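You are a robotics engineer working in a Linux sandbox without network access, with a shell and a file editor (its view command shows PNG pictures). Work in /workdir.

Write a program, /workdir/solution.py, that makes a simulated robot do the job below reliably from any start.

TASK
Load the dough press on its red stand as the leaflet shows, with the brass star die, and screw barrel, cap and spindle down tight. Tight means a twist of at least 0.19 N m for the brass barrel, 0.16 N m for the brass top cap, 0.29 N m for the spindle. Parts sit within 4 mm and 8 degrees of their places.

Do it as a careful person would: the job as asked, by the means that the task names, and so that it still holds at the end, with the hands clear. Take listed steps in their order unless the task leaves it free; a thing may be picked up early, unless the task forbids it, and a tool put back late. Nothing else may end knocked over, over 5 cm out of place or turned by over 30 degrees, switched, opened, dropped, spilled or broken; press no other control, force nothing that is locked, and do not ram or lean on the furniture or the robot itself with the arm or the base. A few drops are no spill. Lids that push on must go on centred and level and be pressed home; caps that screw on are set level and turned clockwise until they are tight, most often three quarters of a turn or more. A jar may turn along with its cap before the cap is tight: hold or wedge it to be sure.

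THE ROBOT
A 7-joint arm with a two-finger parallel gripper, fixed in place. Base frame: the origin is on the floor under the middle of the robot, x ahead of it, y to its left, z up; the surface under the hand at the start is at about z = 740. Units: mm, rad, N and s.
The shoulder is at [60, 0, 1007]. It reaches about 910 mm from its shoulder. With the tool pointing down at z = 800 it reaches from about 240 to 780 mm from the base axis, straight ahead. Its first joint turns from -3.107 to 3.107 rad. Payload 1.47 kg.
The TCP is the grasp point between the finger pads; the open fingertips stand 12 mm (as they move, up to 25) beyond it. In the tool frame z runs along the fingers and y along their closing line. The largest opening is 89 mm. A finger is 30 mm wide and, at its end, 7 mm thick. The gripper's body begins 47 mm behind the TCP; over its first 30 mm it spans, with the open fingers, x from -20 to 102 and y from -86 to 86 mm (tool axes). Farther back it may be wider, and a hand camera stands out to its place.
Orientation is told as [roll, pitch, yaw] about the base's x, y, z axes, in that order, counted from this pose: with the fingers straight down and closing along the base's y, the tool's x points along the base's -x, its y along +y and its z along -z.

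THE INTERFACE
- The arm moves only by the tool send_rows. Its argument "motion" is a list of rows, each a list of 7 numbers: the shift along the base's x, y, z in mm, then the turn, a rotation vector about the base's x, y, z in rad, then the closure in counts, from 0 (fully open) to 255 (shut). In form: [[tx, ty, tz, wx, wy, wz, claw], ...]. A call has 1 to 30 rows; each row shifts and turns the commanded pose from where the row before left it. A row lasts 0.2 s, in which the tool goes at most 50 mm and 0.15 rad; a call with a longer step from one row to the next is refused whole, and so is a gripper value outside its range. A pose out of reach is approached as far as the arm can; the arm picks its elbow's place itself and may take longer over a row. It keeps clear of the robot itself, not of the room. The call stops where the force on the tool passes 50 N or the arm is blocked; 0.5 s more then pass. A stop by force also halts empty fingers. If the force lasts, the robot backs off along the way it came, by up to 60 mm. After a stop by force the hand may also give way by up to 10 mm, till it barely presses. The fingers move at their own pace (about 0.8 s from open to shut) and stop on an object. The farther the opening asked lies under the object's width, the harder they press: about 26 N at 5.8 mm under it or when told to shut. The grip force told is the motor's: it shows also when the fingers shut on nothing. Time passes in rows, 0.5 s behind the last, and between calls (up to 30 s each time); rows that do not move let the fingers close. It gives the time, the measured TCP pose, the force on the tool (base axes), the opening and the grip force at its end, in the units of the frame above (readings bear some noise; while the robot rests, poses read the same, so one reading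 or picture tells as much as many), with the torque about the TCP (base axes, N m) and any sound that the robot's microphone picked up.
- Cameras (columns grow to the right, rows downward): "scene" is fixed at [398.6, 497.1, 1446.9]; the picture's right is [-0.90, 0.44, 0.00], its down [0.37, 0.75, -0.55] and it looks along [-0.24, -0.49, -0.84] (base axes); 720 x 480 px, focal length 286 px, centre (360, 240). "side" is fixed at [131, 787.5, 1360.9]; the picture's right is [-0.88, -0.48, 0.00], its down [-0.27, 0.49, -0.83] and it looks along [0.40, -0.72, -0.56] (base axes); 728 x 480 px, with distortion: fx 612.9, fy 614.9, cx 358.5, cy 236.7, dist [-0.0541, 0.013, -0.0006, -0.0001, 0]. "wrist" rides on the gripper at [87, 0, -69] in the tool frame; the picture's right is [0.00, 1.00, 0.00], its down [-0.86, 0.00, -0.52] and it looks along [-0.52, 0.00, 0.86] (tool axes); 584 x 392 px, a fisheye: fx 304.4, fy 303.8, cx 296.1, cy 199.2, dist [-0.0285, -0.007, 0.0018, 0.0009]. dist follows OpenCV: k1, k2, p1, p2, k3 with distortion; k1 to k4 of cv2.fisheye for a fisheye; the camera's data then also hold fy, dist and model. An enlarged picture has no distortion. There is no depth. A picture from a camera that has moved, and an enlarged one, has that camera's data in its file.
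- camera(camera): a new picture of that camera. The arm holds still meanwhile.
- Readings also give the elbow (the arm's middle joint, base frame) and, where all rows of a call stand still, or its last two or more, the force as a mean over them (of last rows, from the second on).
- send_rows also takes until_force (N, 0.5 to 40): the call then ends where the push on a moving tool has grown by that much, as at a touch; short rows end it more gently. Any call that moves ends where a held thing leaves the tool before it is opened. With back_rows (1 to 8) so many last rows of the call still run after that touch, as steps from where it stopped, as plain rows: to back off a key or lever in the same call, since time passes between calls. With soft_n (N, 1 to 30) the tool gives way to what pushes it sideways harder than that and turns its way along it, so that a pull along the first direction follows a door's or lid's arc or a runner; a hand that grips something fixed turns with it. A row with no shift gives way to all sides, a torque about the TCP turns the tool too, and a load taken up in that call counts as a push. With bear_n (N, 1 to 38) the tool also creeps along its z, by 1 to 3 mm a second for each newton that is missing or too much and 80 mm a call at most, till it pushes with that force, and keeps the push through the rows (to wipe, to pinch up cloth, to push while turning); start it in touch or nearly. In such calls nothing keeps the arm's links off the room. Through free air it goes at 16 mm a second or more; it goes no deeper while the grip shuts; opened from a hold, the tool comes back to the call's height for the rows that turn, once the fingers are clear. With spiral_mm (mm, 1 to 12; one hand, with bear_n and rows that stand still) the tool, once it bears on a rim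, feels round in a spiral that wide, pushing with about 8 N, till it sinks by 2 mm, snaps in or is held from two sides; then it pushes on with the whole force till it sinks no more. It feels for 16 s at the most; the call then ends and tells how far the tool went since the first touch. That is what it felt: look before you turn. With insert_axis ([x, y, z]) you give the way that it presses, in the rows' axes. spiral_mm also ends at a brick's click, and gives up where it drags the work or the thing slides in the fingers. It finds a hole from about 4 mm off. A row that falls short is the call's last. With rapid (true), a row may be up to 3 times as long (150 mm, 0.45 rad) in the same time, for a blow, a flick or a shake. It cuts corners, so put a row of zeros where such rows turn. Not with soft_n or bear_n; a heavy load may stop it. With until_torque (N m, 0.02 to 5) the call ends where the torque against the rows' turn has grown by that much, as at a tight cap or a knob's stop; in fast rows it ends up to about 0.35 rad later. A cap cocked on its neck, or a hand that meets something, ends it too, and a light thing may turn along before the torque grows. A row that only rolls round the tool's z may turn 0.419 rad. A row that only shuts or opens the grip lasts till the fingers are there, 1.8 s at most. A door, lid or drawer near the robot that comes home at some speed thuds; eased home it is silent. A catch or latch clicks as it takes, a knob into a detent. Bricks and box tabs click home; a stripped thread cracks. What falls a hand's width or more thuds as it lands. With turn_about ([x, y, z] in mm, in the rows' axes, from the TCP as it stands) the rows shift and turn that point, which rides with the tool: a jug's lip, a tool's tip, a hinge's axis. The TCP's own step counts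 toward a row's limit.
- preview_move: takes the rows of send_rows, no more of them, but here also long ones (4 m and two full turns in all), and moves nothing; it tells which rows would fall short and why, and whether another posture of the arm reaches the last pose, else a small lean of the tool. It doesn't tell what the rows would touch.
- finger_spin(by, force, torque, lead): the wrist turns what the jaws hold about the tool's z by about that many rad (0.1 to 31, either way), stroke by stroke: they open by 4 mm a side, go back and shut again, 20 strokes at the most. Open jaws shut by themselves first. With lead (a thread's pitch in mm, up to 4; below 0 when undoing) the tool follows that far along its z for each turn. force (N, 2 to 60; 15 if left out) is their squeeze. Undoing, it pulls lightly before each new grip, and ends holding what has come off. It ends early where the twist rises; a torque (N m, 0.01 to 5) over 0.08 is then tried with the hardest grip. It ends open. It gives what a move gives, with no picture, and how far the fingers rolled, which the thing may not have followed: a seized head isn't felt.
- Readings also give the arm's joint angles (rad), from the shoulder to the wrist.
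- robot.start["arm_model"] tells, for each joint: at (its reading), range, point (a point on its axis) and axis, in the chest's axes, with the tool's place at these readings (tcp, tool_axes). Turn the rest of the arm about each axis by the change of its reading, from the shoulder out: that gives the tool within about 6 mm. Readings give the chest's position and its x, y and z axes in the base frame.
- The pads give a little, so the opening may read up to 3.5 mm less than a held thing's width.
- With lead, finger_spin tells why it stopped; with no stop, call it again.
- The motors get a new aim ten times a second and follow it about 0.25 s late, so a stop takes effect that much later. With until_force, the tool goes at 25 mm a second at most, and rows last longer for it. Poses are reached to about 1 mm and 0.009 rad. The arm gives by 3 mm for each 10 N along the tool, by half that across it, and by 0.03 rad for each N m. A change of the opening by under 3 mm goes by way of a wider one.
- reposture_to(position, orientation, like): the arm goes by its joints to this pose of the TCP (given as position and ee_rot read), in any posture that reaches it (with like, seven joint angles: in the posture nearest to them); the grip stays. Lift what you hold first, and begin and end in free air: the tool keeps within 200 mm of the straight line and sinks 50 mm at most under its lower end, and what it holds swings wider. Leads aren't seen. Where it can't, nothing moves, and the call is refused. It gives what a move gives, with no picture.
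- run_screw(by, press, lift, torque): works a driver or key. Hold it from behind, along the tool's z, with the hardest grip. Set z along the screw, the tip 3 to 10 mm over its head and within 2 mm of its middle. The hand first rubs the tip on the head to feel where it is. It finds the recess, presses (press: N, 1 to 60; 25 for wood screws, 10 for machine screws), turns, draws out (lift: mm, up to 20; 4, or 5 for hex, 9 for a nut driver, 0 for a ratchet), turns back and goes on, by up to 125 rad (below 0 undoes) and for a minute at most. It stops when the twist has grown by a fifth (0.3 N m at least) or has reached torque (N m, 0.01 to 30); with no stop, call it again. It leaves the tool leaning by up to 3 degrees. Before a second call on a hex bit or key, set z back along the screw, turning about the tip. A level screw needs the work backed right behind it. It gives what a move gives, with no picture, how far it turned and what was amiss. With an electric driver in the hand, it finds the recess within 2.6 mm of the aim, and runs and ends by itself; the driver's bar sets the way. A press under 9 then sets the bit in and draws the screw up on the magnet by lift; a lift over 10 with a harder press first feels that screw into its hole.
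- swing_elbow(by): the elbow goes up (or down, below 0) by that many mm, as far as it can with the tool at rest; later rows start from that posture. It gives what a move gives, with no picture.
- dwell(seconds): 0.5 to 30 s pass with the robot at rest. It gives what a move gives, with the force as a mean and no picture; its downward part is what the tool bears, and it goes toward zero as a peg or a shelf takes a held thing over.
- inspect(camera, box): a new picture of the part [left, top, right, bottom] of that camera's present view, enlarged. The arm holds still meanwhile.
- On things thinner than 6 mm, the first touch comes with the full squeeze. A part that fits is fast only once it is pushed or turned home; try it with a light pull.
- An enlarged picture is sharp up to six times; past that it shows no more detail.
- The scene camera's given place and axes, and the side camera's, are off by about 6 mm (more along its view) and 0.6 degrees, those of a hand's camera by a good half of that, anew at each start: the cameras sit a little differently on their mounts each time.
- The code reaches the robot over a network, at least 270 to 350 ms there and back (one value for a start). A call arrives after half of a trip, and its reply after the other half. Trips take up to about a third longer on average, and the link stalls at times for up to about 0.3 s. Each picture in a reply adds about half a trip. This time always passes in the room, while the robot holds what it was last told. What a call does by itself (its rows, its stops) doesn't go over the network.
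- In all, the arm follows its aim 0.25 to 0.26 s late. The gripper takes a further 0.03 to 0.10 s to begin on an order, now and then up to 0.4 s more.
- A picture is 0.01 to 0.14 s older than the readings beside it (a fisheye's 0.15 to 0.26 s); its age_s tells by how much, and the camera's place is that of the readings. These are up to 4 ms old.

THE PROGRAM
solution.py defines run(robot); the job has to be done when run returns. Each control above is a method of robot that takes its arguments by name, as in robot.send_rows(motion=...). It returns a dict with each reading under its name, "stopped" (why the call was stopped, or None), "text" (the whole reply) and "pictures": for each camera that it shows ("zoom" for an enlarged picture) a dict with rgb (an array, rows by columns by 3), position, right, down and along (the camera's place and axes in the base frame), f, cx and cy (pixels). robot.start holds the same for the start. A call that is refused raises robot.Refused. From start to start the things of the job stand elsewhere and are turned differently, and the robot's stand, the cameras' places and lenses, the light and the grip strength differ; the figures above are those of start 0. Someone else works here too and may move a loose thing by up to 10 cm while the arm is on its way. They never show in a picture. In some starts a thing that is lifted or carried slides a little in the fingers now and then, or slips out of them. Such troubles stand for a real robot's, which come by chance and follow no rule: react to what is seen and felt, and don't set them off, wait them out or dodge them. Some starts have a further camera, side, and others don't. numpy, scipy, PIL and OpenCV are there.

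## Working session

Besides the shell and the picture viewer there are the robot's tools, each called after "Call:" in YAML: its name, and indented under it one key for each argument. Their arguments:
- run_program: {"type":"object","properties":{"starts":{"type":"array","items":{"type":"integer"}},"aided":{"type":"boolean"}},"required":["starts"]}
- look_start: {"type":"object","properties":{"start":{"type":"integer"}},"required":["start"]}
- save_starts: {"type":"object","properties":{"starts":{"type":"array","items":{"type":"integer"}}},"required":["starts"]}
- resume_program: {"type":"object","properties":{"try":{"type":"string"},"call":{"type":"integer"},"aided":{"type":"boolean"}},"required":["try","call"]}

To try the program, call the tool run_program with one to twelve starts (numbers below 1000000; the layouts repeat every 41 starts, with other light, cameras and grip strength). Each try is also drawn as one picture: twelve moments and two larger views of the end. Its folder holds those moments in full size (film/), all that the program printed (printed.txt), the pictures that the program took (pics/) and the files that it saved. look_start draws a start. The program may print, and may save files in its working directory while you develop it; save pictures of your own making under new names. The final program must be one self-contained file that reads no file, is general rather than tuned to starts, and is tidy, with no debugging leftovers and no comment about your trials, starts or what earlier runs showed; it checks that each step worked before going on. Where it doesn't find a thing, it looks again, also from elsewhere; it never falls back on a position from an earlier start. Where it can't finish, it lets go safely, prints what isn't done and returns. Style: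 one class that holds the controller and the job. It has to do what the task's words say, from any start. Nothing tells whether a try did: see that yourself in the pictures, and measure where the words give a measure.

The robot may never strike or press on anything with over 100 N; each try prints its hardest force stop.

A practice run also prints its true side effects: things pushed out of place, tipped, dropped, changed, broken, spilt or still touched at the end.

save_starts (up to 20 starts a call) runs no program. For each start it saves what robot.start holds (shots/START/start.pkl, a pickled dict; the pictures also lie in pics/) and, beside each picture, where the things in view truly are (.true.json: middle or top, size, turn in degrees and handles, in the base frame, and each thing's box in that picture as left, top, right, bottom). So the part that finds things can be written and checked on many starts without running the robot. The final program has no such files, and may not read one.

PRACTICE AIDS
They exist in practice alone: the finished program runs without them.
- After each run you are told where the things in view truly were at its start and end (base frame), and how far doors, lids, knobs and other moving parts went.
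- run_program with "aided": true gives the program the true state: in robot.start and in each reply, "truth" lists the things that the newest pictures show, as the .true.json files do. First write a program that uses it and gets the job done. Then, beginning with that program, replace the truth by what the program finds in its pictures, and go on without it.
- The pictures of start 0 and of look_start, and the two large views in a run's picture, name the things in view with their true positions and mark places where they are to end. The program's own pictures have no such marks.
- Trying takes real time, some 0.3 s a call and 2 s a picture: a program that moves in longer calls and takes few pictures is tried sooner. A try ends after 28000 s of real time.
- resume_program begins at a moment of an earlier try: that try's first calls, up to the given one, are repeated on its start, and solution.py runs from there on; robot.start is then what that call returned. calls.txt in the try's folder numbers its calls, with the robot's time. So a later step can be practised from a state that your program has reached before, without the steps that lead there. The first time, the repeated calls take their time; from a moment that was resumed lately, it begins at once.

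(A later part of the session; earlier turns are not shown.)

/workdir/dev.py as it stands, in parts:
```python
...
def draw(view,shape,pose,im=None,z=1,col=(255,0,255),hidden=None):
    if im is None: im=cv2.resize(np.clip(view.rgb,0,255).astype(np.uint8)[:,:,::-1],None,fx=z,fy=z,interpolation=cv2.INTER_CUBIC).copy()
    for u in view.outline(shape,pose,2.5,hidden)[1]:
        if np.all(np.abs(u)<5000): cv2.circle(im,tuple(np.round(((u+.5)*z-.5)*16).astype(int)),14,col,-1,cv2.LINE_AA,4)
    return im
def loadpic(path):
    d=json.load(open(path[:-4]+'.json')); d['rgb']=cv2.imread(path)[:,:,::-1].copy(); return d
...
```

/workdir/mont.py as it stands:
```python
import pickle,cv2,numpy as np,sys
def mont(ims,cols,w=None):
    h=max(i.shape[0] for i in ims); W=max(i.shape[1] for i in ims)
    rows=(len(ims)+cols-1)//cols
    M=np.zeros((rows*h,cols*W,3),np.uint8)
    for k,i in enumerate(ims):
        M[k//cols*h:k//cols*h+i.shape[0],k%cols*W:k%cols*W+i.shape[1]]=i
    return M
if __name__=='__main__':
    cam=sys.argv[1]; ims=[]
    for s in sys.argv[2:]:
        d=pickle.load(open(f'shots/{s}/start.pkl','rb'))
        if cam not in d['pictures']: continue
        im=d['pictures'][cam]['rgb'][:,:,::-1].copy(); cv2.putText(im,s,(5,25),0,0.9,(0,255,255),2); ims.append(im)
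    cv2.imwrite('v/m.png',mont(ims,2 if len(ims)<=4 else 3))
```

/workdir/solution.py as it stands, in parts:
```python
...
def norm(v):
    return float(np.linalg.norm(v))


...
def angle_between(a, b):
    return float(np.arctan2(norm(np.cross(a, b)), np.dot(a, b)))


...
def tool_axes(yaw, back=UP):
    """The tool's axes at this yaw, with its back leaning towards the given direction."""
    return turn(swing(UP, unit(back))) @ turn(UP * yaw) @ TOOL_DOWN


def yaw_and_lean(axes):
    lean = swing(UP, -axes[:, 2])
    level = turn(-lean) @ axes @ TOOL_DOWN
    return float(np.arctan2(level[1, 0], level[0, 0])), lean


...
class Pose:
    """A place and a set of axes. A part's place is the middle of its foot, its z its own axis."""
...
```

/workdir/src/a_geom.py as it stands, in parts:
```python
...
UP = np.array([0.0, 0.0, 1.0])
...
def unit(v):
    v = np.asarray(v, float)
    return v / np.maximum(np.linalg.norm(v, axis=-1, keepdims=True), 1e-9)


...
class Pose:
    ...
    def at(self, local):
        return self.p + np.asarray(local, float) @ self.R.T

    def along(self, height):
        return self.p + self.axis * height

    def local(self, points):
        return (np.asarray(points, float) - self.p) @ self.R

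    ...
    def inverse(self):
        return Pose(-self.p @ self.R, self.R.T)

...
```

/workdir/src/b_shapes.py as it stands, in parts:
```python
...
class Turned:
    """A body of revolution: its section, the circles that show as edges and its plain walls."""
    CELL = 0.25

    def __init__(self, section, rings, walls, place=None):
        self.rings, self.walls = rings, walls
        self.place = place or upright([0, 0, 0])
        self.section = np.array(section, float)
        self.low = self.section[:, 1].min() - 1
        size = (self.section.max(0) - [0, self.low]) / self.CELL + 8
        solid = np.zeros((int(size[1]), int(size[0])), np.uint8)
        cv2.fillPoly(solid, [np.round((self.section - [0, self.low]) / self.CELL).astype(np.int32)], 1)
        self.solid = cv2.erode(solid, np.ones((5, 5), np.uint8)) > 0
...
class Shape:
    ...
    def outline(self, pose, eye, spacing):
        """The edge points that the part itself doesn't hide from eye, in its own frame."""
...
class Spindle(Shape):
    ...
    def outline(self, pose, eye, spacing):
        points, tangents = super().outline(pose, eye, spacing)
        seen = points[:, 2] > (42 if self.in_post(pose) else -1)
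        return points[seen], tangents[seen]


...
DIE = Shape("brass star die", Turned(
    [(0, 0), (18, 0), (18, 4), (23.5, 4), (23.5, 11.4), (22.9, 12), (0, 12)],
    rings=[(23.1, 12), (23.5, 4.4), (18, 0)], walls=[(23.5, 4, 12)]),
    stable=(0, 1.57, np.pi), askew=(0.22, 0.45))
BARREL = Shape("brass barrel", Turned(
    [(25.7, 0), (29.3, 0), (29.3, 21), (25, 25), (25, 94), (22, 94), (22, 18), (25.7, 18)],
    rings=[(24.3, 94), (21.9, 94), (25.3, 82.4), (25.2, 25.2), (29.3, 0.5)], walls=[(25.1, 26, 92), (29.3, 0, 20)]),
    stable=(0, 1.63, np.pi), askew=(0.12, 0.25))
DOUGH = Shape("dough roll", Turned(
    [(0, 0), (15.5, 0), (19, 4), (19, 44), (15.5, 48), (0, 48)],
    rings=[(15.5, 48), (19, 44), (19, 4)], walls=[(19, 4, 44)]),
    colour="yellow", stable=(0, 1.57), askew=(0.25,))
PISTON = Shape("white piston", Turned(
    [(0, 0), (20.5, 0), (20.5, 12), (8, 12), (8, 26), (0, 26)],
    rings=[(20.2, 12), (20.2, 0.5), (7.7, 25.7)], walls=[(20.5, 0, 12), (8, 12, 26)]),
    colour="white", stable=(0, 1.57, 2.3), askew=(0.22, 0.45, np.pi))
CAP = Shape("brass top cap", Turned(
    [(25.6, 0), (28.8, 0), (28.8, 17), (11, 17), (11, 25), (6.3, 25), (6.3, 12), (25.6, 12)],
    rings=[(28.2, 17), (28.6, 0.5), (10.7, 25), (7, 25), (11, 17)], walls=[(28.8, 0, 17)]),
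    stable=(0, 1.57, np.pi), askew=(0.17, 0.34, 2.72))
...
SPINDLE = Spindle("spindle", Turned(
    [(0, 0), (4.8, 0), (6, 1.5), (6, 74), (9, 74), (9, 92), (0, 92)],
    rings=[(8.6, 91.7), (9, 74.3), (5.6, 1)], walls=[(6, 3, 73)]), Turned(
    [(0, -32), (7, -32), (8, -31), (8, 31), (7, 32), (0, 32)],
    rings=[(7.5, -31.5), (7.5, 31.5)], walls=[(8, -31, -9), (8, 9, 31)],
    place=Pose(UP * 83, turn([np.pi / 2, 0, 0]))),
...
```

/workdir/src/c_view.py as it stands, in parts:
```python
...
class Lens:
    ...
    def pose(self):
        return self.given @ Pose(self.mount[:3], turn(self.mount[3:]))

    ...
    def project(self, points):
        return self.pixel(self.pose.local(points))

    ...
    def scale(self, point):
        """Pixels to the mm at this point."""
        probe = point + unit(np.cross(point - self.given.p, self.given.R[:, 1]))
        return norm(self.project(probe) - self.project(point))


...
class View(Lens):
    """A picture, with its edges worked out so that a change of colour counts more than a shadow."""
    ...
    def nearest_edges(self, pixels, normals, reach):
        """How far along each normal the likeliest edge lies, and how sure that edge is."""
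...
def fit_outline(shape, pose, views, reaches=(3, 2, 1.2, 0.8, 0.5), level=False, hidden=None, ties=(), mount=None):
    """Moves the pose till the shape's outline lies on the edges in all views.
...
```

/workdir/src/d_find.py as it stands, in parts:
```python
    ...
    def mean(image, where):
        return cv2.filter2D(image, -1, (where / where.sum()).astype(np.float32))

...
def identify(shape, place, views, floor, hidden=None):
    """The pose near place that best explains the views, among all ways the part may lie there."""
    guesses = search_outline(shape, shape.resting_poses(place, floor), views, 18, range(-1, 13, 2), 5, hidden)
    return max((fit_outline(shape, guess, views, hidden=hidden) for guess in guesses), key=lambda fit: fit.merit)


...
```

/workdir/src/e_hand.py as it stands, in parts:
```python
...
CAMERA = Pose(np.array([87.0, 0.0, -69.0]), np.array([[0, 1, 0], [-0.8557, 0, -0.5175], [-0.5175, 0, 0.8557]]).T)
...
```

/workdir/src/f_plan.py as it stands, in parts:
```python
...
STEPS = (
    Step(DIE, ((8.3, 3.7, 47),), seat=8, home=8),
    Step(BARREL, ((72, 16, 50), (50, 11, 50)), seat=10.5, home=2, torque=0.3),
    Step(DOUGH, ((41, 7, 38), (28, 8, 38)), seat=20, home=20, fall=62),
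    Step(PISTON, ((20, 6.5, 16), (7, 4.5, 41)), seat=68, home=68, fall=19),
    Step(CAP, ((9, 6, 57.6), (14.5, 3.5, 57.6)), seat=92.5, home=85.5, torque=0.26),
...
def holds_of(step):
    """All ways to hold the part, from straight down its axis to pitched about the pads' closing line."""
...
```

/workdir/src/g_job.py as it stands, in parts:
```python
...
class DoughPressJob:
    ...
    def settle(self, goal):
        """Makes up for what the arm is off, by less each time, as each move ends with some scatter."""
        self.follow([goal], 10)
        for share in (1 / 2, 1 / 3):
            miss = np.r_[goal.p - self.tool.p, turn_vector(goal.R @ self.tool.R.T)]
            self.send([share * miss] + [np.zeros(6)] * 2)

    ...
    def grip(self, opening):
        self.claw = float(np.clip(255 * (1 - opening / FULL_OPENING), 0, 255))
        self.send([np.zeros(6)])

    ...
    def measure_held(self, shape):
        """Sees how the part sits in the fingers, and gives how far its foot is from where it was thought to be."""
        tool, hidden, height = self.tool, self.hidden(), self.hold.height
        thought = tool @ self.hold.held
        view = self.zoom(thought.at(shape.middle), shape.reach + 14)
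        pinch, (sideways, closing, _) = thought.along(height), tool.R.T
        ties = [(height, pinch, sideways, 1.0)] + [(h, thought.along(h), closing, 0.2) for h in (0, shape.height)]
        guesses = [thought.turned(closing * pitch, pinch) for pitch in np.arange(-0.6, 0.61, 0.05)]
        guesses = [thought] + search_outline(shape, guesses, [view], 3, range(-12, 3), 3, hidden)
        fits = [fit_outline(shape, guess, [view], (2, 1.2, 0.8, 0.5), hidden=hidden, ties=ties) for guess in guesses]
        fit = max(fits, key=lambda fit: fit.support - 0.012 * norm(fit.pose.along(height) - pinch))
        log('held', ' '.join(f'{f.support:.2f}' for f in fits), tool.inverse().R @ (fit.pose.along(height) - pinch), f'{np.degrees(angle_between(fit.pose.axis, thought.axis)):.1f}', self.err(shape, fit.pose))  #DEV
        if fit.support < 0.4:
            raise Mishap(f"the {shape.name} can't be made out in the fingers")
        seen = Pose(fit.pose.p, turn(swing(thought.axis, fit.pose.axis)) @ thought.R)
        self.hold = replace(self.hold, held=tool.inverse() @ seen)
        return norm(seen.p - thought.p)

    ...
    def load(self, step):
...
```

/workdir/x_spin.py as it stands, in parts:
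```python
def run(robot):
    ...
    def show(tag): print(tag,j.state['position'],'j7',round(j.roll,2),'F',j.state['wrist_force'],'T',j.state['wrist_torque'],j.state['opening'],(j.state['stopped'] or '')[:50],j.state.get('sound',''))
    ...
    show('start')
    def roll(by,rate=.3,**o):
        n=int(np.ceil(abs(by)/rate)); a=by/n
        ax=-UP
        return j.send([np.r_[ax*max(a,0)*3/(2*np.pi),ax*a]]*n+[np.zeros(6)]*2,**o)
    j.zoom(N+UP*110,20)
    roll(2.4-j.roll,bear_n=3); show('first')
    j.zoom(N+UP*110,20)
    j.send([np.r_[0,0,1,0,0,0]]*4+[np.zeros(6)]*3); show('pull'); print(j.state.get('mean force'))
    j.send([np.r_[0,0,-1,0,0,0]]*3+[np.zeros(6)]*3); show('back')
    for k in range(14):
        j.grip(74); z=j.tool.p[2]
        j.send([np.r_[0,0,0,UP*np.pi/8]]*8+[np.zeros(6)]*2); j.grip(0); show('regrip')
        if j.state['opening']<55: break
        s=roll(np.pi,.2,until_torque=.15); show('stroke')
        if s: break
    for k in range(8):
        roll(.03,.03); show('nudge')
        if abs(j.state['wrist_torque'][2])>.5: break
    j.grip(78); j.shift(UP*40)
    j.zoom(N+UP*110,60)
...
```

Call:
resume_program:
  try: "016_start3"
  call: 241
  aided: true

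```text
start 3: the program ran to its end; ended at 830 s after 49 calls; force stops 0; side effects: none; picture: runs/021_start3/film.png
truly, at the start (base frame, mm): brass star die middle [451.0, 17.0, 746.0], turned -151.0 degrees; dough roll middle [476.0, -180.0, 764.0], turned 84.0 degrees; white piston middle [782.0, 110.0, 753.0], turned 7.0 degrees; brass barrel middle [457.0, 117.0, 787.0], turned -69.0 degrees; brass top cap middle [759.0, -174.0, 752.0], turned -27.0 degrees; spindle middle [690.0, -55.0, 796.0], turned -90.0 degrees
truly, at the end (base frame, mm): white piston middle [620.0, 120.0, 883.0], turned -5.0 degrees; brass barrel middle [620.0, 120.0, 851.0], turned -131.0 degrees; brass top cap middle [620.0, 120.0, 898.0], turned -27.0 degrees; spindle middle [620.0, 339.0, 757.0], turned 174.0 degrees; die board middle [645.0, 285.0, 745.0], turned -90.0 degrees; spindle board middle [645.0, -56.0, 765.0], turned -90.0 degrees; steel ribbon die middle [591.0, 338.0, 755.0], turned -95.0 degrees; press leaflet middle [939.0, 23.0, 873.0], turned -84.0 degrees; orange laddu middle [590.0, 440.0, 763.0], turned -176.0 degrees; cup of fried rings middle [663.0, 440.0, 760.0], turned -35.0 degrees; cup of fried coils middle [736.0, 440.0, 760.0], turned 106.0 degrees
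[2.967, -3.491] [2.47, -0.878, -1.625, 1.353, -0.881, 1.677, 0.29] [269.7, -98.4, 1193.8]
[2.166, -0.723, -1.808, 1.197, -0.735, 1.602, 1.831] [215.9, -141.4, 1216.3]
examine spindle [1.1 -1.0 -0.3 t5/5] [0.2 -0.4 -0.0 t6/5] sup 0.80 col 0.70
grasp hold 0.00 lean 0.10 open 78 via None crowd 0.0 risk 0.00 [572.876   1.086   0.244]
pregrasp [-0.2 -0.2 0.2 t6/5] 0.78 [0.2 -0.4 0.4 t6/5] 0.79
gripped 63.9 [0.356 1.44  0.627] [0.1, 0.1, 1.2] [ 2.3   -1.162 -1.871  1.318 -0.997  1.391  0.778]
held 0.53 0.53 0.54 0.57 [-0.153  0.004 -0.683] 5.6 [-3.6 0.7 1.7 t5/1]
held 0.58 0.51 0.52 0.58 [-0.2    0.008  0.656] 9.8 [2.4 -1.4 0.7 t10/6]
held 0.55 0.55 0.51 0.50 [-0.118  0.006 -0.243] 1.1 [4.0 -1.6 0.7 t1/4]
set on short 2.6 [  0.706   0.026 108.558] stopped in row 21: the force on the tool changed by as much as was asked; the commanded pose now lies on the row's line, as far along as the tool got [-1.1, -0.5, 0.5] 63.9
[2.522, -1.126, -1.424, 1.286, -1.087, 1.862, -2.019] [302.3, -110.7, 1139.6]
start [621.7, 120.3, 1004.6] j7 -2.02 F [-1.1, -0.5, 0.5] T [-0.03, 0.03, 0.02] 63.9 stopped in row 21: the force on the tool changed b 
first [621.0, 120.6, 1004.7] j7 2.21 F [-1.0, -0.3, 2.2] T [0.03, -0.01, -0.03] 63.9  
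pull [621.2, 119.6, 1007.3] j7 2.2 F [-0.1, -0.5, -1.1] T [-0.03, 0.0, 0.0] 63.9  
[-0.1, 0.06, -0.87]
back [620.9, 119.8, 1004.7] j7 2.21 F [0.6, -0.4, -0.3] T [-0.02, 0.02, 0.04] 63.9  
regrip [620.9, 121.0, 1005.4] j7 -0.77 F [0.4, 0.8, -0.2] T [-0.01, -0.01, 0.02] 0.0  
nudge [620.9, 120.9, 1005.4] j7 -0.74 F [0.2, -0.1, 0.3] T [0.0, -0.01, -0.02] 0.0  
nudge [622.0, 121.3, 1005.5] j7 -0.71 F [0.2, 1.0, 0.3] T [-0.02, 0.01, 0.0] 0.0  
nudge [621.4, 121.3, 1005.4] j7 -0.68 F [0.7, -0.7, -0.4] T [-0.02, 0.04, 0.02] 0.0  
nudge [621.5, 120.8, 1005.0] j7 -0.65 F [0.1, 0.9, 0.6] T [-0.03, 0.02, -0.01] 0.0  
nudge [621.4, 120.8, 1004.0] j7 -0.63 F [-0.4, 0.5, 0.0] T [0.01, 0.0, 0.02] 0.0  
nudge [621.5, 121.2, 1004.1] j7 -0.59 F [-0.6, 0.2, -0.1] T [-0.02, 0.04, -0.02] 0.0  
nudge [620.7, 119.8, 1005.3] j7 -0.56 F [0.2, -0.6, -0.5] T [0.0, 0.0, -0.01] 0.0  
nudge [620.6, 120.0, 1005.4] j7 -0.54 F [0.7, 0.1, 0.2] T [0.0, -0.01, 0.02] 0.0
```

```bash
cd /workdir && head -n 22 runs/021_start3/printed.txt | cut -c1-220 | tail -n 16
```

```text
held 0.53 0.53 0.54 0.57 [-0.153  0.004 -0.683] 5.6 [-3.6 0.7 1.7 t5/1]
held 0.58 0.51 0.52 0.58 [-0.2    0.008  0.656] 9.8 [2.4 -1.4 0.7 t10/6]
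held 0.55 0.55 0.51 0.50 [-0.118  0.006 -0.243] 1.1 [4.0 -1.6 0.7 t1/4]
set on short 2.6 [  0.706   0.026 108.558] stopped in row 21: the force on the tool changed by as much as was asked; the commanded pose now lies on the row's line, as far along as the tool got [-1.1, -0.5, 0.5] 63.9
[2.522, -1.126, -1.424, 1.286, -1.087, 1.862, -2.019] [302.3, -110.7, 1139.6]
start [621.7, 120.3, 1004.6] j7 -2.02 F [-1.1, -0.5, 0.5] T [-0.03, 0.03, 0.02] 63.9 stopped in row 21: the force on the tool changed b 
first [621.0, 120.6, 1004.7] j7 2.21 F [-1.0, -0.3, 2.2] T [0.03, -0.01, -0.03] 63.9  
pull [621.2, 119.6, 1007.3] j7 2.2 F [-0.1, -0.5, -1.1] T [-0.03, 0.0, 0.0] 63.9  
[-0.1, 0.06, -0.87]
back [620.9, 119.8, 1004.7] j7 2.21 F [0.6, -0.4, -0.3] T [-0.02, 0.02, 0.04] 63.9  
regrip [620.9, 121.0, 1005.4] j7 -0.77 F [0.4, 0.8, -0.2] T [-0.01, -0.01, 0.02] 0.0  
nudge [620.9, 120.9, 1005.4] j7 -0.74 F [0.2, -0.1, 0.3] T [0.0, -0.01, -0.02] 0.0  
nudge [622.0, 121.3, 1005.5] j7 -0.71 F [0.2, 1.0, 0.3] T [-0.02, 0.01, 0.0] 0.0  
nudge [621.4, 121.3, 1005.4] j7 -0.68 F [0.7, -0.7, -0.4] T [-0.02, 0.04, 0.02] 0.0  
nudge [621.5, 120.8, 1005.0] j7 -0.65 F [0.1, 0.9, 0.6] T [-0.03, 0.02, -0.01] 0.0  
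nudge [621.4, 120.8, 1004.0] j7 -0.63 F [-0.4, 0.5, 0.0] T [0.01, 0.0, 0.02] 0.0  
```

```bash
cd /workdir && ls runs/021_start3/pics | grep zoom.png | tr '\n' ' '; ls runs/020_start3/pics | grep zoom.png | tr '\n' ' '; cat > t2.py <<'E'
from dev import *
mount,sp,sR=pickle.load(open('state3.pkl','rb'))
ims=[]
for r,k in (('021',5),('021',6),('020',5)):
    f=sorted(glob.glob(f'runs/{r}_*/pics/*_zoom.png'))[k]; v=View(loadpic(f),mount)
    tool=v.given@CAMERA.inverse(); pose=tool@holds_of(STEPS[5])[0].held
    print(f,v.size,v.scale(pose.p))
    im=draw(v,SPINDLE,pose,z=2); c=(v.project(pose.along(55))*2).astype(int)
    ims.append(im[max(c[1]-450,0):c[1]+450,c[0]-320:c[0]+320])
cv2.imwrite('v/m1.png',mont(ims,3))
E
python t2.py
```

```text
287_zoom.png 289_zoom.png 291_zoom.png 294_zoom.png 297_zoom.png 305_zoom.png 307_zoom.png 309_zoom.png 315_zoom.png 317_zoom.png 333_zoom.png 288_zoom.png 290_zoom.png 293_zoom.png 295_zoom.png 298_zoom.png 307_zoom.png 314_zoom.png 316_zoom.png runs/021_start3/pics/305_zoom.png [584 584] 2.685709622746666
runs/021_start3/pics/307_zoom.png [584 584] 2.6324189931105697
runs/020_start3/pics/307_zoom.png [584 584] 2.674578137056966
```

View /workdir/v/m1.png

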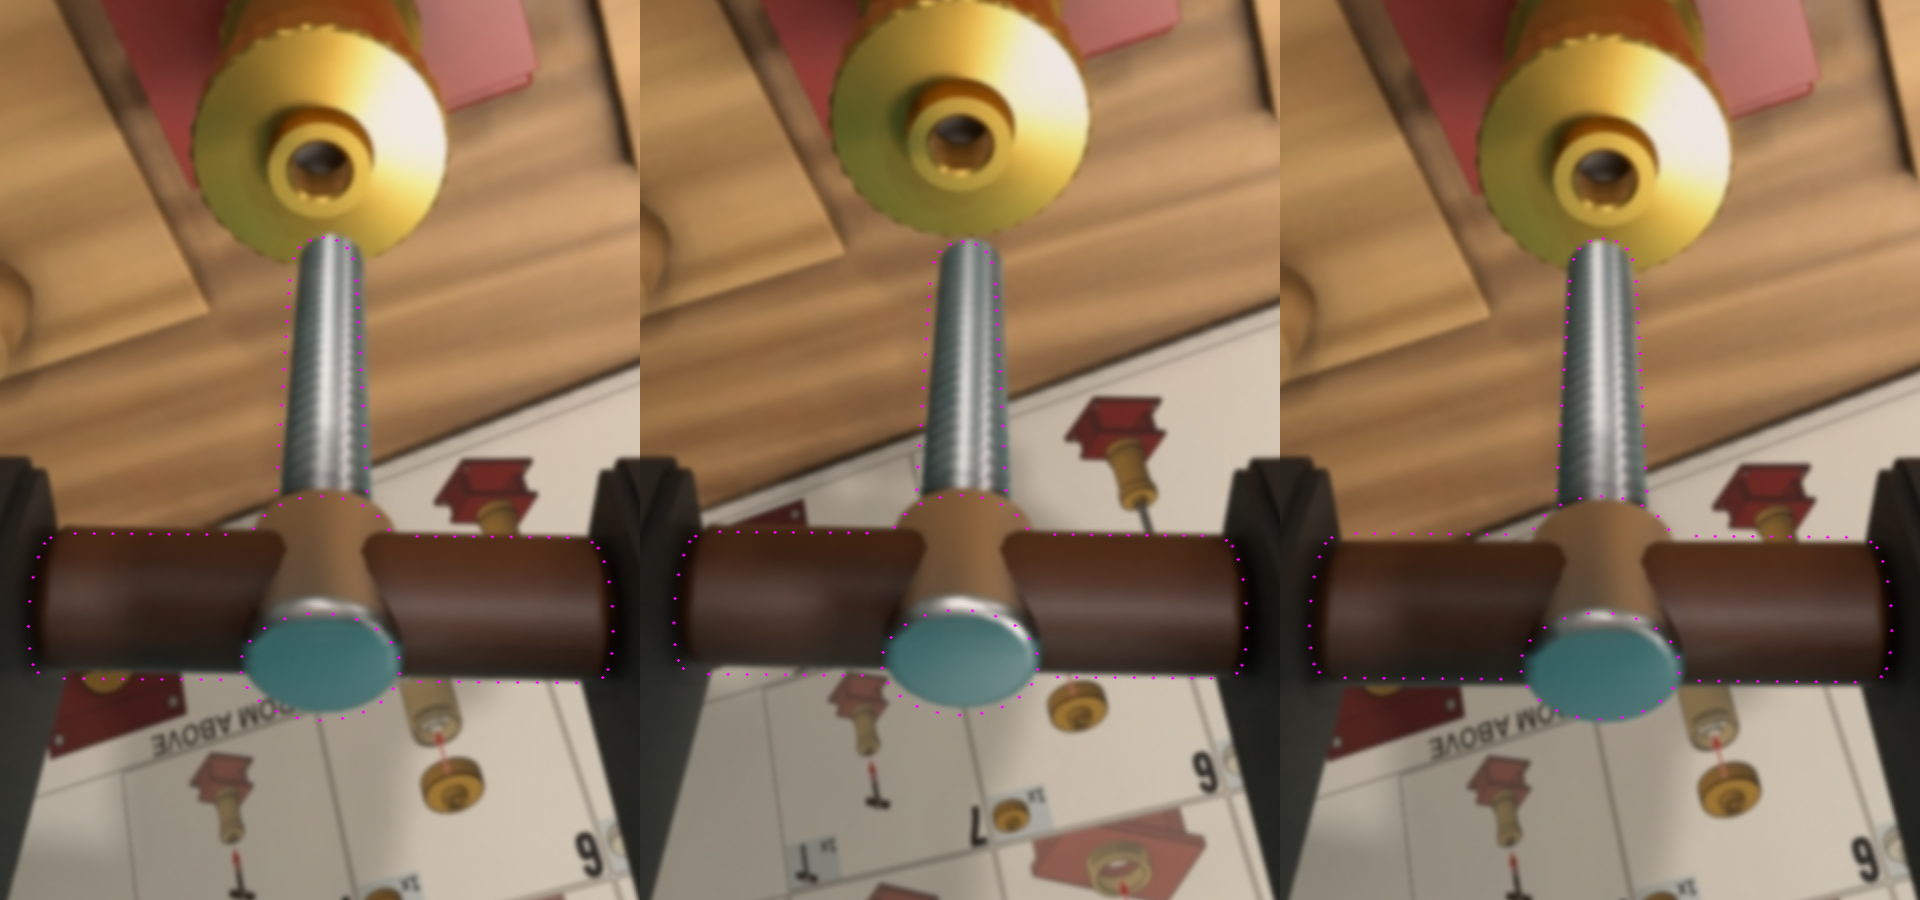

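```bash
cd /workdir && cat > refine.py <<'E'
from dev import *
def refine(shape,groups,rounds=4,hid=None):
    """groups: list of (views,pose). prints per-feature radial / height corrections"""
    for b in shape.bodies: b.rings=[list(r) for r in b.rings]; b.walls=[list(w) for w in b.walls]
    for it in range(rounds):
        poses=[fit_outline(shape,p,W,(1.5,1,.6,.5),hidden=hid) for W,p in groups]
        print(shape.name,' '.join(f'{f.support:.2f}' for f in poses))
        groups=[(W,f.pose) for (W,_),f in zip(groups,poses)]
        for b in shape.bodies:
            for kind,lst in (('ring',b.rings),('wall',b.walls)):
                for feat in lst:
                    A=[];y=[];w=[]
                    for W,pose in groups:
                        for v in W:
                            P,u,n=v.outline(shape,pose,1.,hid); q=b.place.local(P); r=np.hypot(q[:,0],q[:,1])
                            m=(np.abs(r-feat[0])<1e-3)&((np.abs(q[:,2]-feat[1])<1e-3) if kind=='ring' else (q[:,2]>feat[1]+1e-3)&(q[:,2]<feat[2]-1e-3))
                            if m.sum()<3: continue
                            P,u,n,q=P[m],u[m],n[m],q[m]; sc=v.scale(pose.p)
                            off,sure=v.nearest_edges(u,n,max(2,1.0*sc))
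                            dr=((v.project(pose.at(b.place.at(q+.1*unit(q*[1,1,0]))))-u)*n).sum(1)*10/sc
                            dh=((v.project(pose.at(b.place.at(q+.1*UP)))-u)*n).sum(1)*10/sc
                            A.append(np.c_[dr,dh]); y.append(off/sc); w.append(sure)
                    if not A: continue
                    A=np.vstack(A); y=np.concatenate(y); w=np.concatenate(w); x=np.zeros(2)
                    for _ in range(5):
                        t=w/(1+((y-A@x)/.3)**2); x=np.linalg.solve((A.T*t)@A+np.diag([1,len(y)*.15]),(A.T*t)@y)
                    feat[0]+=x[0]
                    if kind=='ring': feat[1]+=x[1]
                    if it==rounds-1: print('   ',kind,np.round(feat,2),len(y),f'sup {np.mean(w*(np.abs(y-A@x)<.4)):.2f}')
    return groups
if __name__=='__main__':
    mount,sp,sR=pickle.load(open('state3.pkl','rb'))
    def V(k,r='016'): return View(loadpic(glob.glob(f'runs/{r}_*/pics/{k:03d}_zoom.png')[0]),mount)
    def held(i,k,r):
        v=V(k,r); return [v],v.given@CAMERA.inverse()@holds_of(STEPS[i])[0].held
    def tab(sh,c,ks,r='016'):
        W=[V(k,r) for k in ks]; return W,identify(sh,np.array(c,float),W,c[2]-sh.height/2-5).pose
    refine(SPINDLE,[tab(SPINDLE,(690,-55,796),(259,261,264)),tab(SPINDLE,(690,-55,796),(291,294,297),'021'),held(5,305,'021'),held(5,307,'021'),held(5,307,'020'),held(5,273,'016')],2)
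    refine(PISTON,[tab(PISTON,(782,110,753),(192,194,197))],2)
    refine(DOUGH,[tab(DOUGH,(476,-180,764),(162,165,168)),held(2,178,'016')],2)
    refine(CAP,[tab(CAP,(759,-174,752.5),(221,223,227)),tab(CAP,(620,120,898),(254,256))],2)
    refine(BARREL,[tab(BARREL,(457,117,787),(84,86,90)),tab(BARREL,(620,120,851),(158,160)),held(1,138,'016'),held(1,112,'016')],2)
    refine(DIE,[tab(DIE,(451,17,746),(53,55,59)),held(0,70,'016')],2)
E
python refine.py
```

```text
spindle 0.79 0.73 0.80 0.80 0.78 0.74
spindle 0.80 0.80 0.83 0.85 0.81 0.80
    ring [ 8.48 91.52] 530 sup 0.55
    ring [ 9.17 74.12] 184 sup 0.64
    ring [5.61 0.96] 64 sup 1.00
    wall [ 5.85  3.   73.  ] 318 sup 0.92
    ring [  7.01 -31.43] 276 sup 0.40
    ring [ 7.14 31.63] 265 sup 0.32
    wall [  7.92 -31.    -9.  ] 417 sup 0.99
    wall [ 7.91  9.   31.  ] 416 sup 0.89
white piston 0.89
white piston 0.90
    ring [20.06 12.03] 378 sup 0.73
    ring [20.04  0.56] 105 sup 1.00
    ring [ 7.76 25.69] 144 sup 0.63
    wall [20.43  0.   12.  ] 34 sup 1.00
    wall [ 7.99 12.   26.  ] 38 sup 0.76
dough roll 0.71 0.93
dough roll 0.81 0.91
    ring [15.36 48.12] 388 sup 0.70
    ring [18.64 43.83] 444 sup 0.68
    ring [18.73  4.01] 224 sup 0.82
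    wall [18.92  4.   44.  ] 150 sup 0.83
brass top cap 0.83 0.84
brass top cap 0.96 0.94
    ring [28.23 16.99] 885 sup 0.98
    ring [28.91  0.53] 395 sup 0.84
    ring [11.12 25.17] 345 sup 0.90
    ring [ 7.35 25.28] 225 sup 0.97
    ring [11.78 17.02] 207 sup 0.91
    wall [29.22  0.   17.  ] 74 sup 0.97
brass barrel 0.97 0.99 0.73 0.78
brass barrel 0.97 0.99 0.74 0.75
    ring [24.15 93.98] 1057 sup 0.82
    ring [21.83 94.09] 959 sup 0.89
    ring [25.34 82.3 ] 530 sup 0.63
    ring [25.29 25.17] 522 sup 0.88
    ring [29.46  0.54] 496 sup 0.76
    wall [25.01 26.   92.  ] 368 sup 0.84
    wall [29.65  0.   20.  ] 122 sup 0.85
brass star die 0.99 0.97
brass star die 0.99 0.97
    ring [23.21 12.01] 580 sup 0.91
    ring [23.6   4.32] 277 sup 0.97
    wall [23.45  4.   12.  ] 38 sup 0.95
```

```bash
cd /workdir && python - <<'E'
p='src/b_shapes.py'; s=open(p).read()
s=s.replace("rings=[(23.1, 12), (23.5, 4.4), (18, 0)]","rings=[(23.2, 12), (23.6, 4.3), (18, 0)]")
s=s.replace("rings=[(24.3, 94), (21.9, 94), (25.3, 82.4), (25.2, 25.2), (29.3, 0.5)], walls=[(25.1, 26, 92), (29.3, 0, 20)]","rings=[(24.2, 94), (21.8, 94), (25.3, 82.3), (25.3, 25.2), (29.5, 0.5)], walls=[(25, 26, 92), (29.6, 0, 20)]")
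s=s.replace("rings=[(15.5, 48), (19, 44), (19, 4)], walls=[(19, 4, 44)]","rings=[(15.4, 48), (18.7, 43.8), (18.8, 4)], walls=[(18.9, 4, 44)]")
s=s.replace("rings=[(20.2, 12), (20.2, 0.5), (7.7, 25.7)], walls=[(20.5, 0, 12), (8, 12, 26)]","rings=[(20.1, 12), (20.1, 0.5), (7.7, 25.7)], walls=[(20.4, 0, 12), (8, 12, 26)]")
s=s.replace("rings=[(28.2, 17), (28.6, 0.5), (10.7, 25), (7, 25), (11, 17)], walls=[(28.8, 0, 17)]","rings=[(28.2, 17), (28.9, 0.5), (11.1, 25.1), (7.3, 25.2), (11.8, 17)], walls=[(29.2, 0, 17)]")
s=s.replace("[(0, 0), (4.8, 0), (6, 1.5), (6, 74), (9, 74), (9, 92), (0, 92)]","[(0, 0), (4.8, 0), (5.8, 1.5), (5.8, 74), (9, 74), (9, 92), (0, 92)]")
s=s.replace("rings=[(8.6, 91.7), (9, 74.3), (5.6, 1)], walls=[(6, 3, 73)]","rings=[(8.5, 91.5), (9.1, 74.1)] + 4 * [(5.6, 1)], walls=[(5.85, 3, 73)]")
s=s.replace("rings=[(7.5, -31.5), (7.5, 31.5)], walls=[(8, -31, -9), (8, 9, 31)]","rings=[(7.1, -31.5), (7.1, 31.5)], walls=[(7.9, -31, -9), (7.9, 9, 31)]")
s=s.replace('''    """A body of revolution: its section, the circles that show as edges and its plain walls."""''','''    """A body of revolution: its section, the circles that show as edges and its plain walls.

    A circle that is listed several times counts that much more in a fit.
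    """''')
open(p,'w').write(s)
p='src/g_job.py'; s=open(p).read()
s=s.replace("[(h, thought.along(h), closing, 0.2) for h in (0, shape.height)]","[(h, thought.along(h), closing, 0.7) for h in (0, shape.height)]")
s=s.replace("fit.support - 0.012 * norm(fit.pose.along(height) - pinch))","fit.support - 0.01 * norm(fit.pose.along(height) - pinch)\n                  - 0.3 * angle_between(fit.pose.axis, thought.axis))")
open(p,'w').write(s)
p='x_spin.py'; s=open(p).read()
s=s.replace("show('pull'); print(j.state.get('mean force'))\n","show('pull'); print(j.state.get('mean force'))\n    if j.state['mean force'][2]>-2: return\n")
s=s.replace("        j.grip(74); z=j.tool.p[2]\n","        j.grip(74); z=j.tool.p[2]\n        if k==0: j.settle(Pose(np.r_[N[:2],z],tool_axes(yaw_and_lean(j.tool.R)[0])))\n")
open(p,'w').write(s)
E
cat src/[a-g]_*.py x_spin.py > solution.py
```

```text
(no output)
```

Call:
resume_program:
  try: "016_start3"
  call: 241
  aided: true

```text
start 3: the program ran to its end; ended at 897 s after 73 calls; force stops 0; side effects: none; picture: runs/022_start3/film.png
truly, at the start (base frame, mm): brass star die middle [451.0, 17.0, 746.0], turned -151.0 degrees; dough roll middle [476.0, -180.0, 764.0], turned 84.0 degrees; white piston middle [782.0, 110.0, 753.0], turned 7.0 degrees; brass barrel middle [457.0, 117.0, 787.0], turned -69.0 degrees; brass top cap middle [759.0, -174.0, 752.0], turned -27.0 degrees; spindle middle [690.0, -55.0, 796.0], turned -90.0 degrees
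truly, at the end (base frame, mm): brass barrel middle [620.0, 120.0, 851.0], turned -131.0 degrees; brass top cap middle [620.0, 120.0, 898.0], turned -27.0 degrees; spindle middle [620.0, 120.0, 942.0], turned 69.0 degrees; die board middle [645.0, 285.0, 745.0], turned -90.0 degrees; spindle board middle [645.0, -56.0, 765.0], turned -90.0 degrees; steel ribbon die middle [595.0, 327.0, 755.0], turned -90.0 degrees; press leaflet middle [939.0, 23.0, 873.0], turned -84.0 degrees; orange laddu middle [590.0, 440.0, 763.0], turned -176.0 degrees; cup of fried rings middle [663.0, 440.0, 760.0], turned -35.0 degrees; cup of fried coils middle [736.0, 440.0, 760.0], turned 106.0 degrees; steel saucer middle [615.0, -225.0, 746.0], turned 90.0 degrees
as asked; the commanded pose now lies on the row's line, as far along as the tool got [0.8, 1.0, 1.2] 64.0
[2.443, -1.124, -1.395, 1.433, -1.147, 1.784, -1.977] [295.1, -131.6, 1140.1]
start [620.5, 120.0, 1001.4] j7 -1.98 F [0.8, 1.0, 1.2] T [0.06, 0.01, 0.04] 64.0 stopped in row 22: the force on the tool changed b 
first [620.0, 120.6, 999.1] j7 2.13 F [-0.3, 2.3, 2.3] T [0.04, 0.06, -0.03] 64.0  
pull [620.0, 120.6, 999.1] j7 2.13 F [1.4, 3.3, -4.6] T [0.06, -0.13, -0.03] 64.0  
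[0.81, 3.62, -4.23]
back [620.0, 120.6, 999.1] j7 2.13 F [0.0, 4.1, -1.8] T [0.03, -0.03, -0.03] 64.0  
regrip [619.8, 119.7, 999.9] j7 -0.8 F [0.2, -0.3, 0.0] T [0.01, 0.0, 0.03] 64.2  
stroke [619.9, 120.6, 998.6] j7 2.14 F [0.3, 1.2, 2.2] T [0.0, 0.07, 0.05] 64.2  
regrip [619.8, 120.5, 998.7] j7 -0.8 F [0.2, -1.0, 2.9] T [-0.04, 0.01, 0.0] 64.0  
stroke [619.8, 120.2, 997.3] j7 2.14 F [0.6, 0.1, 3.8] T [0.01, 0.05, 0.01] 64.0  
regrip [619.9, 120.6, 996.5] j7 -0.8 F [0.0, 0.2, 0.3] T [-0.01, 0.01, -0.02] 63.9  
stroke [620.0, 120.1, 994.9] j7 2.15 F [-2.5, -2.6, 2.2] T [-0.06, 0.17, 0.02] 63.9  
regrip [619.9, 120.6, 994.7] j7 -0.79 F [0.3, -1.2, 2.9] T [0.05, 0.05, 0.0] 64.0  
stroke [620.1, 119.9, 993.2] j7 2.15 F [-0.3, -0.3, 3.6] T [-0.04, 0.03, 0.06] 64.0  
regrip [619.8, 120.4, 993.4] j7 -0.8 F [-0.2, -0.5, 0.4] T [0.01, -0.05, -0.03] 63.9  
stroke [620.1, 120.1, 991.8] j7 2.14 F [-2.6, -0.6, 2.0] T [0.06, -0.08, 0.02] 63.9  
regrip [619.9, 120.8, 991.9] j7 -0.8 F [0.3, 0.3, 0.2] T [0.01, 0.0, -0.01] 63.9  
stroke [619.7, 119.7, 990.5] j7 2.14 F [0.3, -0.4, 3.4] T [0.02, 0.0, 0.04] 63.9  
regrip [619.9, 120.0, 988.9] j7 -0.8 F [-1.0, 0.3, 0.4] T [-0.01, -0.05, -0.02] 63.8  
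stroke [619.6, 120.2, 988.3] j7 0.78 F [-1.0, -0.1, -0.6] T [0.0, 0.06, -0.04] 63.8 stopped in row 10: the torque grew by the amount a 
nudge [619.6, 120.2, 988.3] j7 0.8 F [0.3, -0.6, 0.5] T [-0.01, 0.01, 0.13] 63.8  
nudge [619.6, 120.3, 988.3] j7 0.82 F [1.0, -0.2, 0.1] T [-0.02, -0.02, 0.14] 63.8  
nudge [619.6, 120.3, 988.3] j7 0.85 F [1.1, -2.7, -0.6] T [0.01, 0.03, 0.16] 63.8  
nudge [619.6, 120.3, 988.3] j7 0.88 F [0.2, -0.4, -1.4] T [0.01, 0.02, 0.19] 63.8  
nudge [619.7, 120.3, 988.3] j7 0.9 F [-2.9, -1.3, -3.3] T [0.05, -0.04, 0.18] 63.8  
nudge [619.6, 120.3, 988.3] j7 0.93 F [-1.9, 0.0, -3.3] T [0.02, -0.03, 0.2] 63.8  
nudge [619.6, 120.3, 988.3] j7 0.96 F [-0.4, 0.1, -3.0] T [0.05, -0.04, 0.18] 63.8  
nudge [619.6, 120.3, 988.3] j7 0.99 F [-1.1, 0.4, -0.1] T [-0.02, 0.03, 0.2] 63.8
```

```bash
cd /workdir && head -n 18 runs/022_start3/printed.txt | cut -c1-220 | tail -n 16
```

```text
examine spindle [0.5 -0.6 0.4 t5/5] [0.3 -0.7 0.4 t5/5] sup 0.74 col 0.70
grasp hold 0.00 lean 0.08 open 78 via None crowd 0.0 risk 0.00 [573.338   1.088   0.258]
pregrasp [0.2 -0.3 0.5 t5/5] 0.79 [0.3 -0.4 0.6 t5/5] 0.77
gripped 64.0 [-0.318  0.545 -0.069] [0.2, 0.0, 2.6] [ 2.309 -1.155 -1.881  1.314 -0.997  1.395  0.777]
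held 0.90 0.90 0.71 0.90 [-0.1    0.439  0.104] 0.2 [0.5 -0.2 0.5 t0/0]
set on short -0.4 [  0.755   0.269 105.567] stopped in row 22: the force on the tool changed by as much as was asked; the commanded pose now lies on the row's line, as far along as the tool got [0.8, 1.0, 1.2] 64.0
[2.443, -1.124, -1.395, 1.433, -1.147, 1.784, -1.977] [295.1, -131.6, 1140.1]
start [620.5, 120.0, 1001.4] j7 -1.98 F [0.8, 1.0, 1.2] T [0.06, 0.01, 0.04] 64.0 stopped in row 22: the force on the tool changed b 
first [620.0, 120.6, 999.1] j7 2.13 F [-0.3, 2.3, 2.3] T [0.04, 0.06, -0.03] 64.0  
pull [620.0, 120.6, 999.1] j7 2.13 F [1.4, 3.3, -4.6] T [0.06, -0.13, -0.03] 64.0  
[0.81, 3.62, -4.23]
back [620.0, 120.6, 999.1] j7 2.13 F [0.0, 4.1, -1.8] T [0.03, -0.03, -0.03] 64.0  
regrip [619.8, 119.7, 999.9] j7 -0.8 F [0.2, -0.3, 0.0] T [0.01, 0.0, 0.03] 64.2  
stroke [619.9, 120.6, 998.6] j7 2.14 F [0.3, 1.2, 2.2] T [0.0, 0.07, 0.05] 64.2  
regrip [619.8, 120.5, 998.7] j7 -0.8 F [0.2, -1.0, 2.9] T [-0.04, 0.01, 0.0] 64.0  
stroke [619.8, 120.2, 997.3] j7 2.14 F [0.6, 0.1, 3.8] T [0.01, 0.05, 0.01] 64.0  
```

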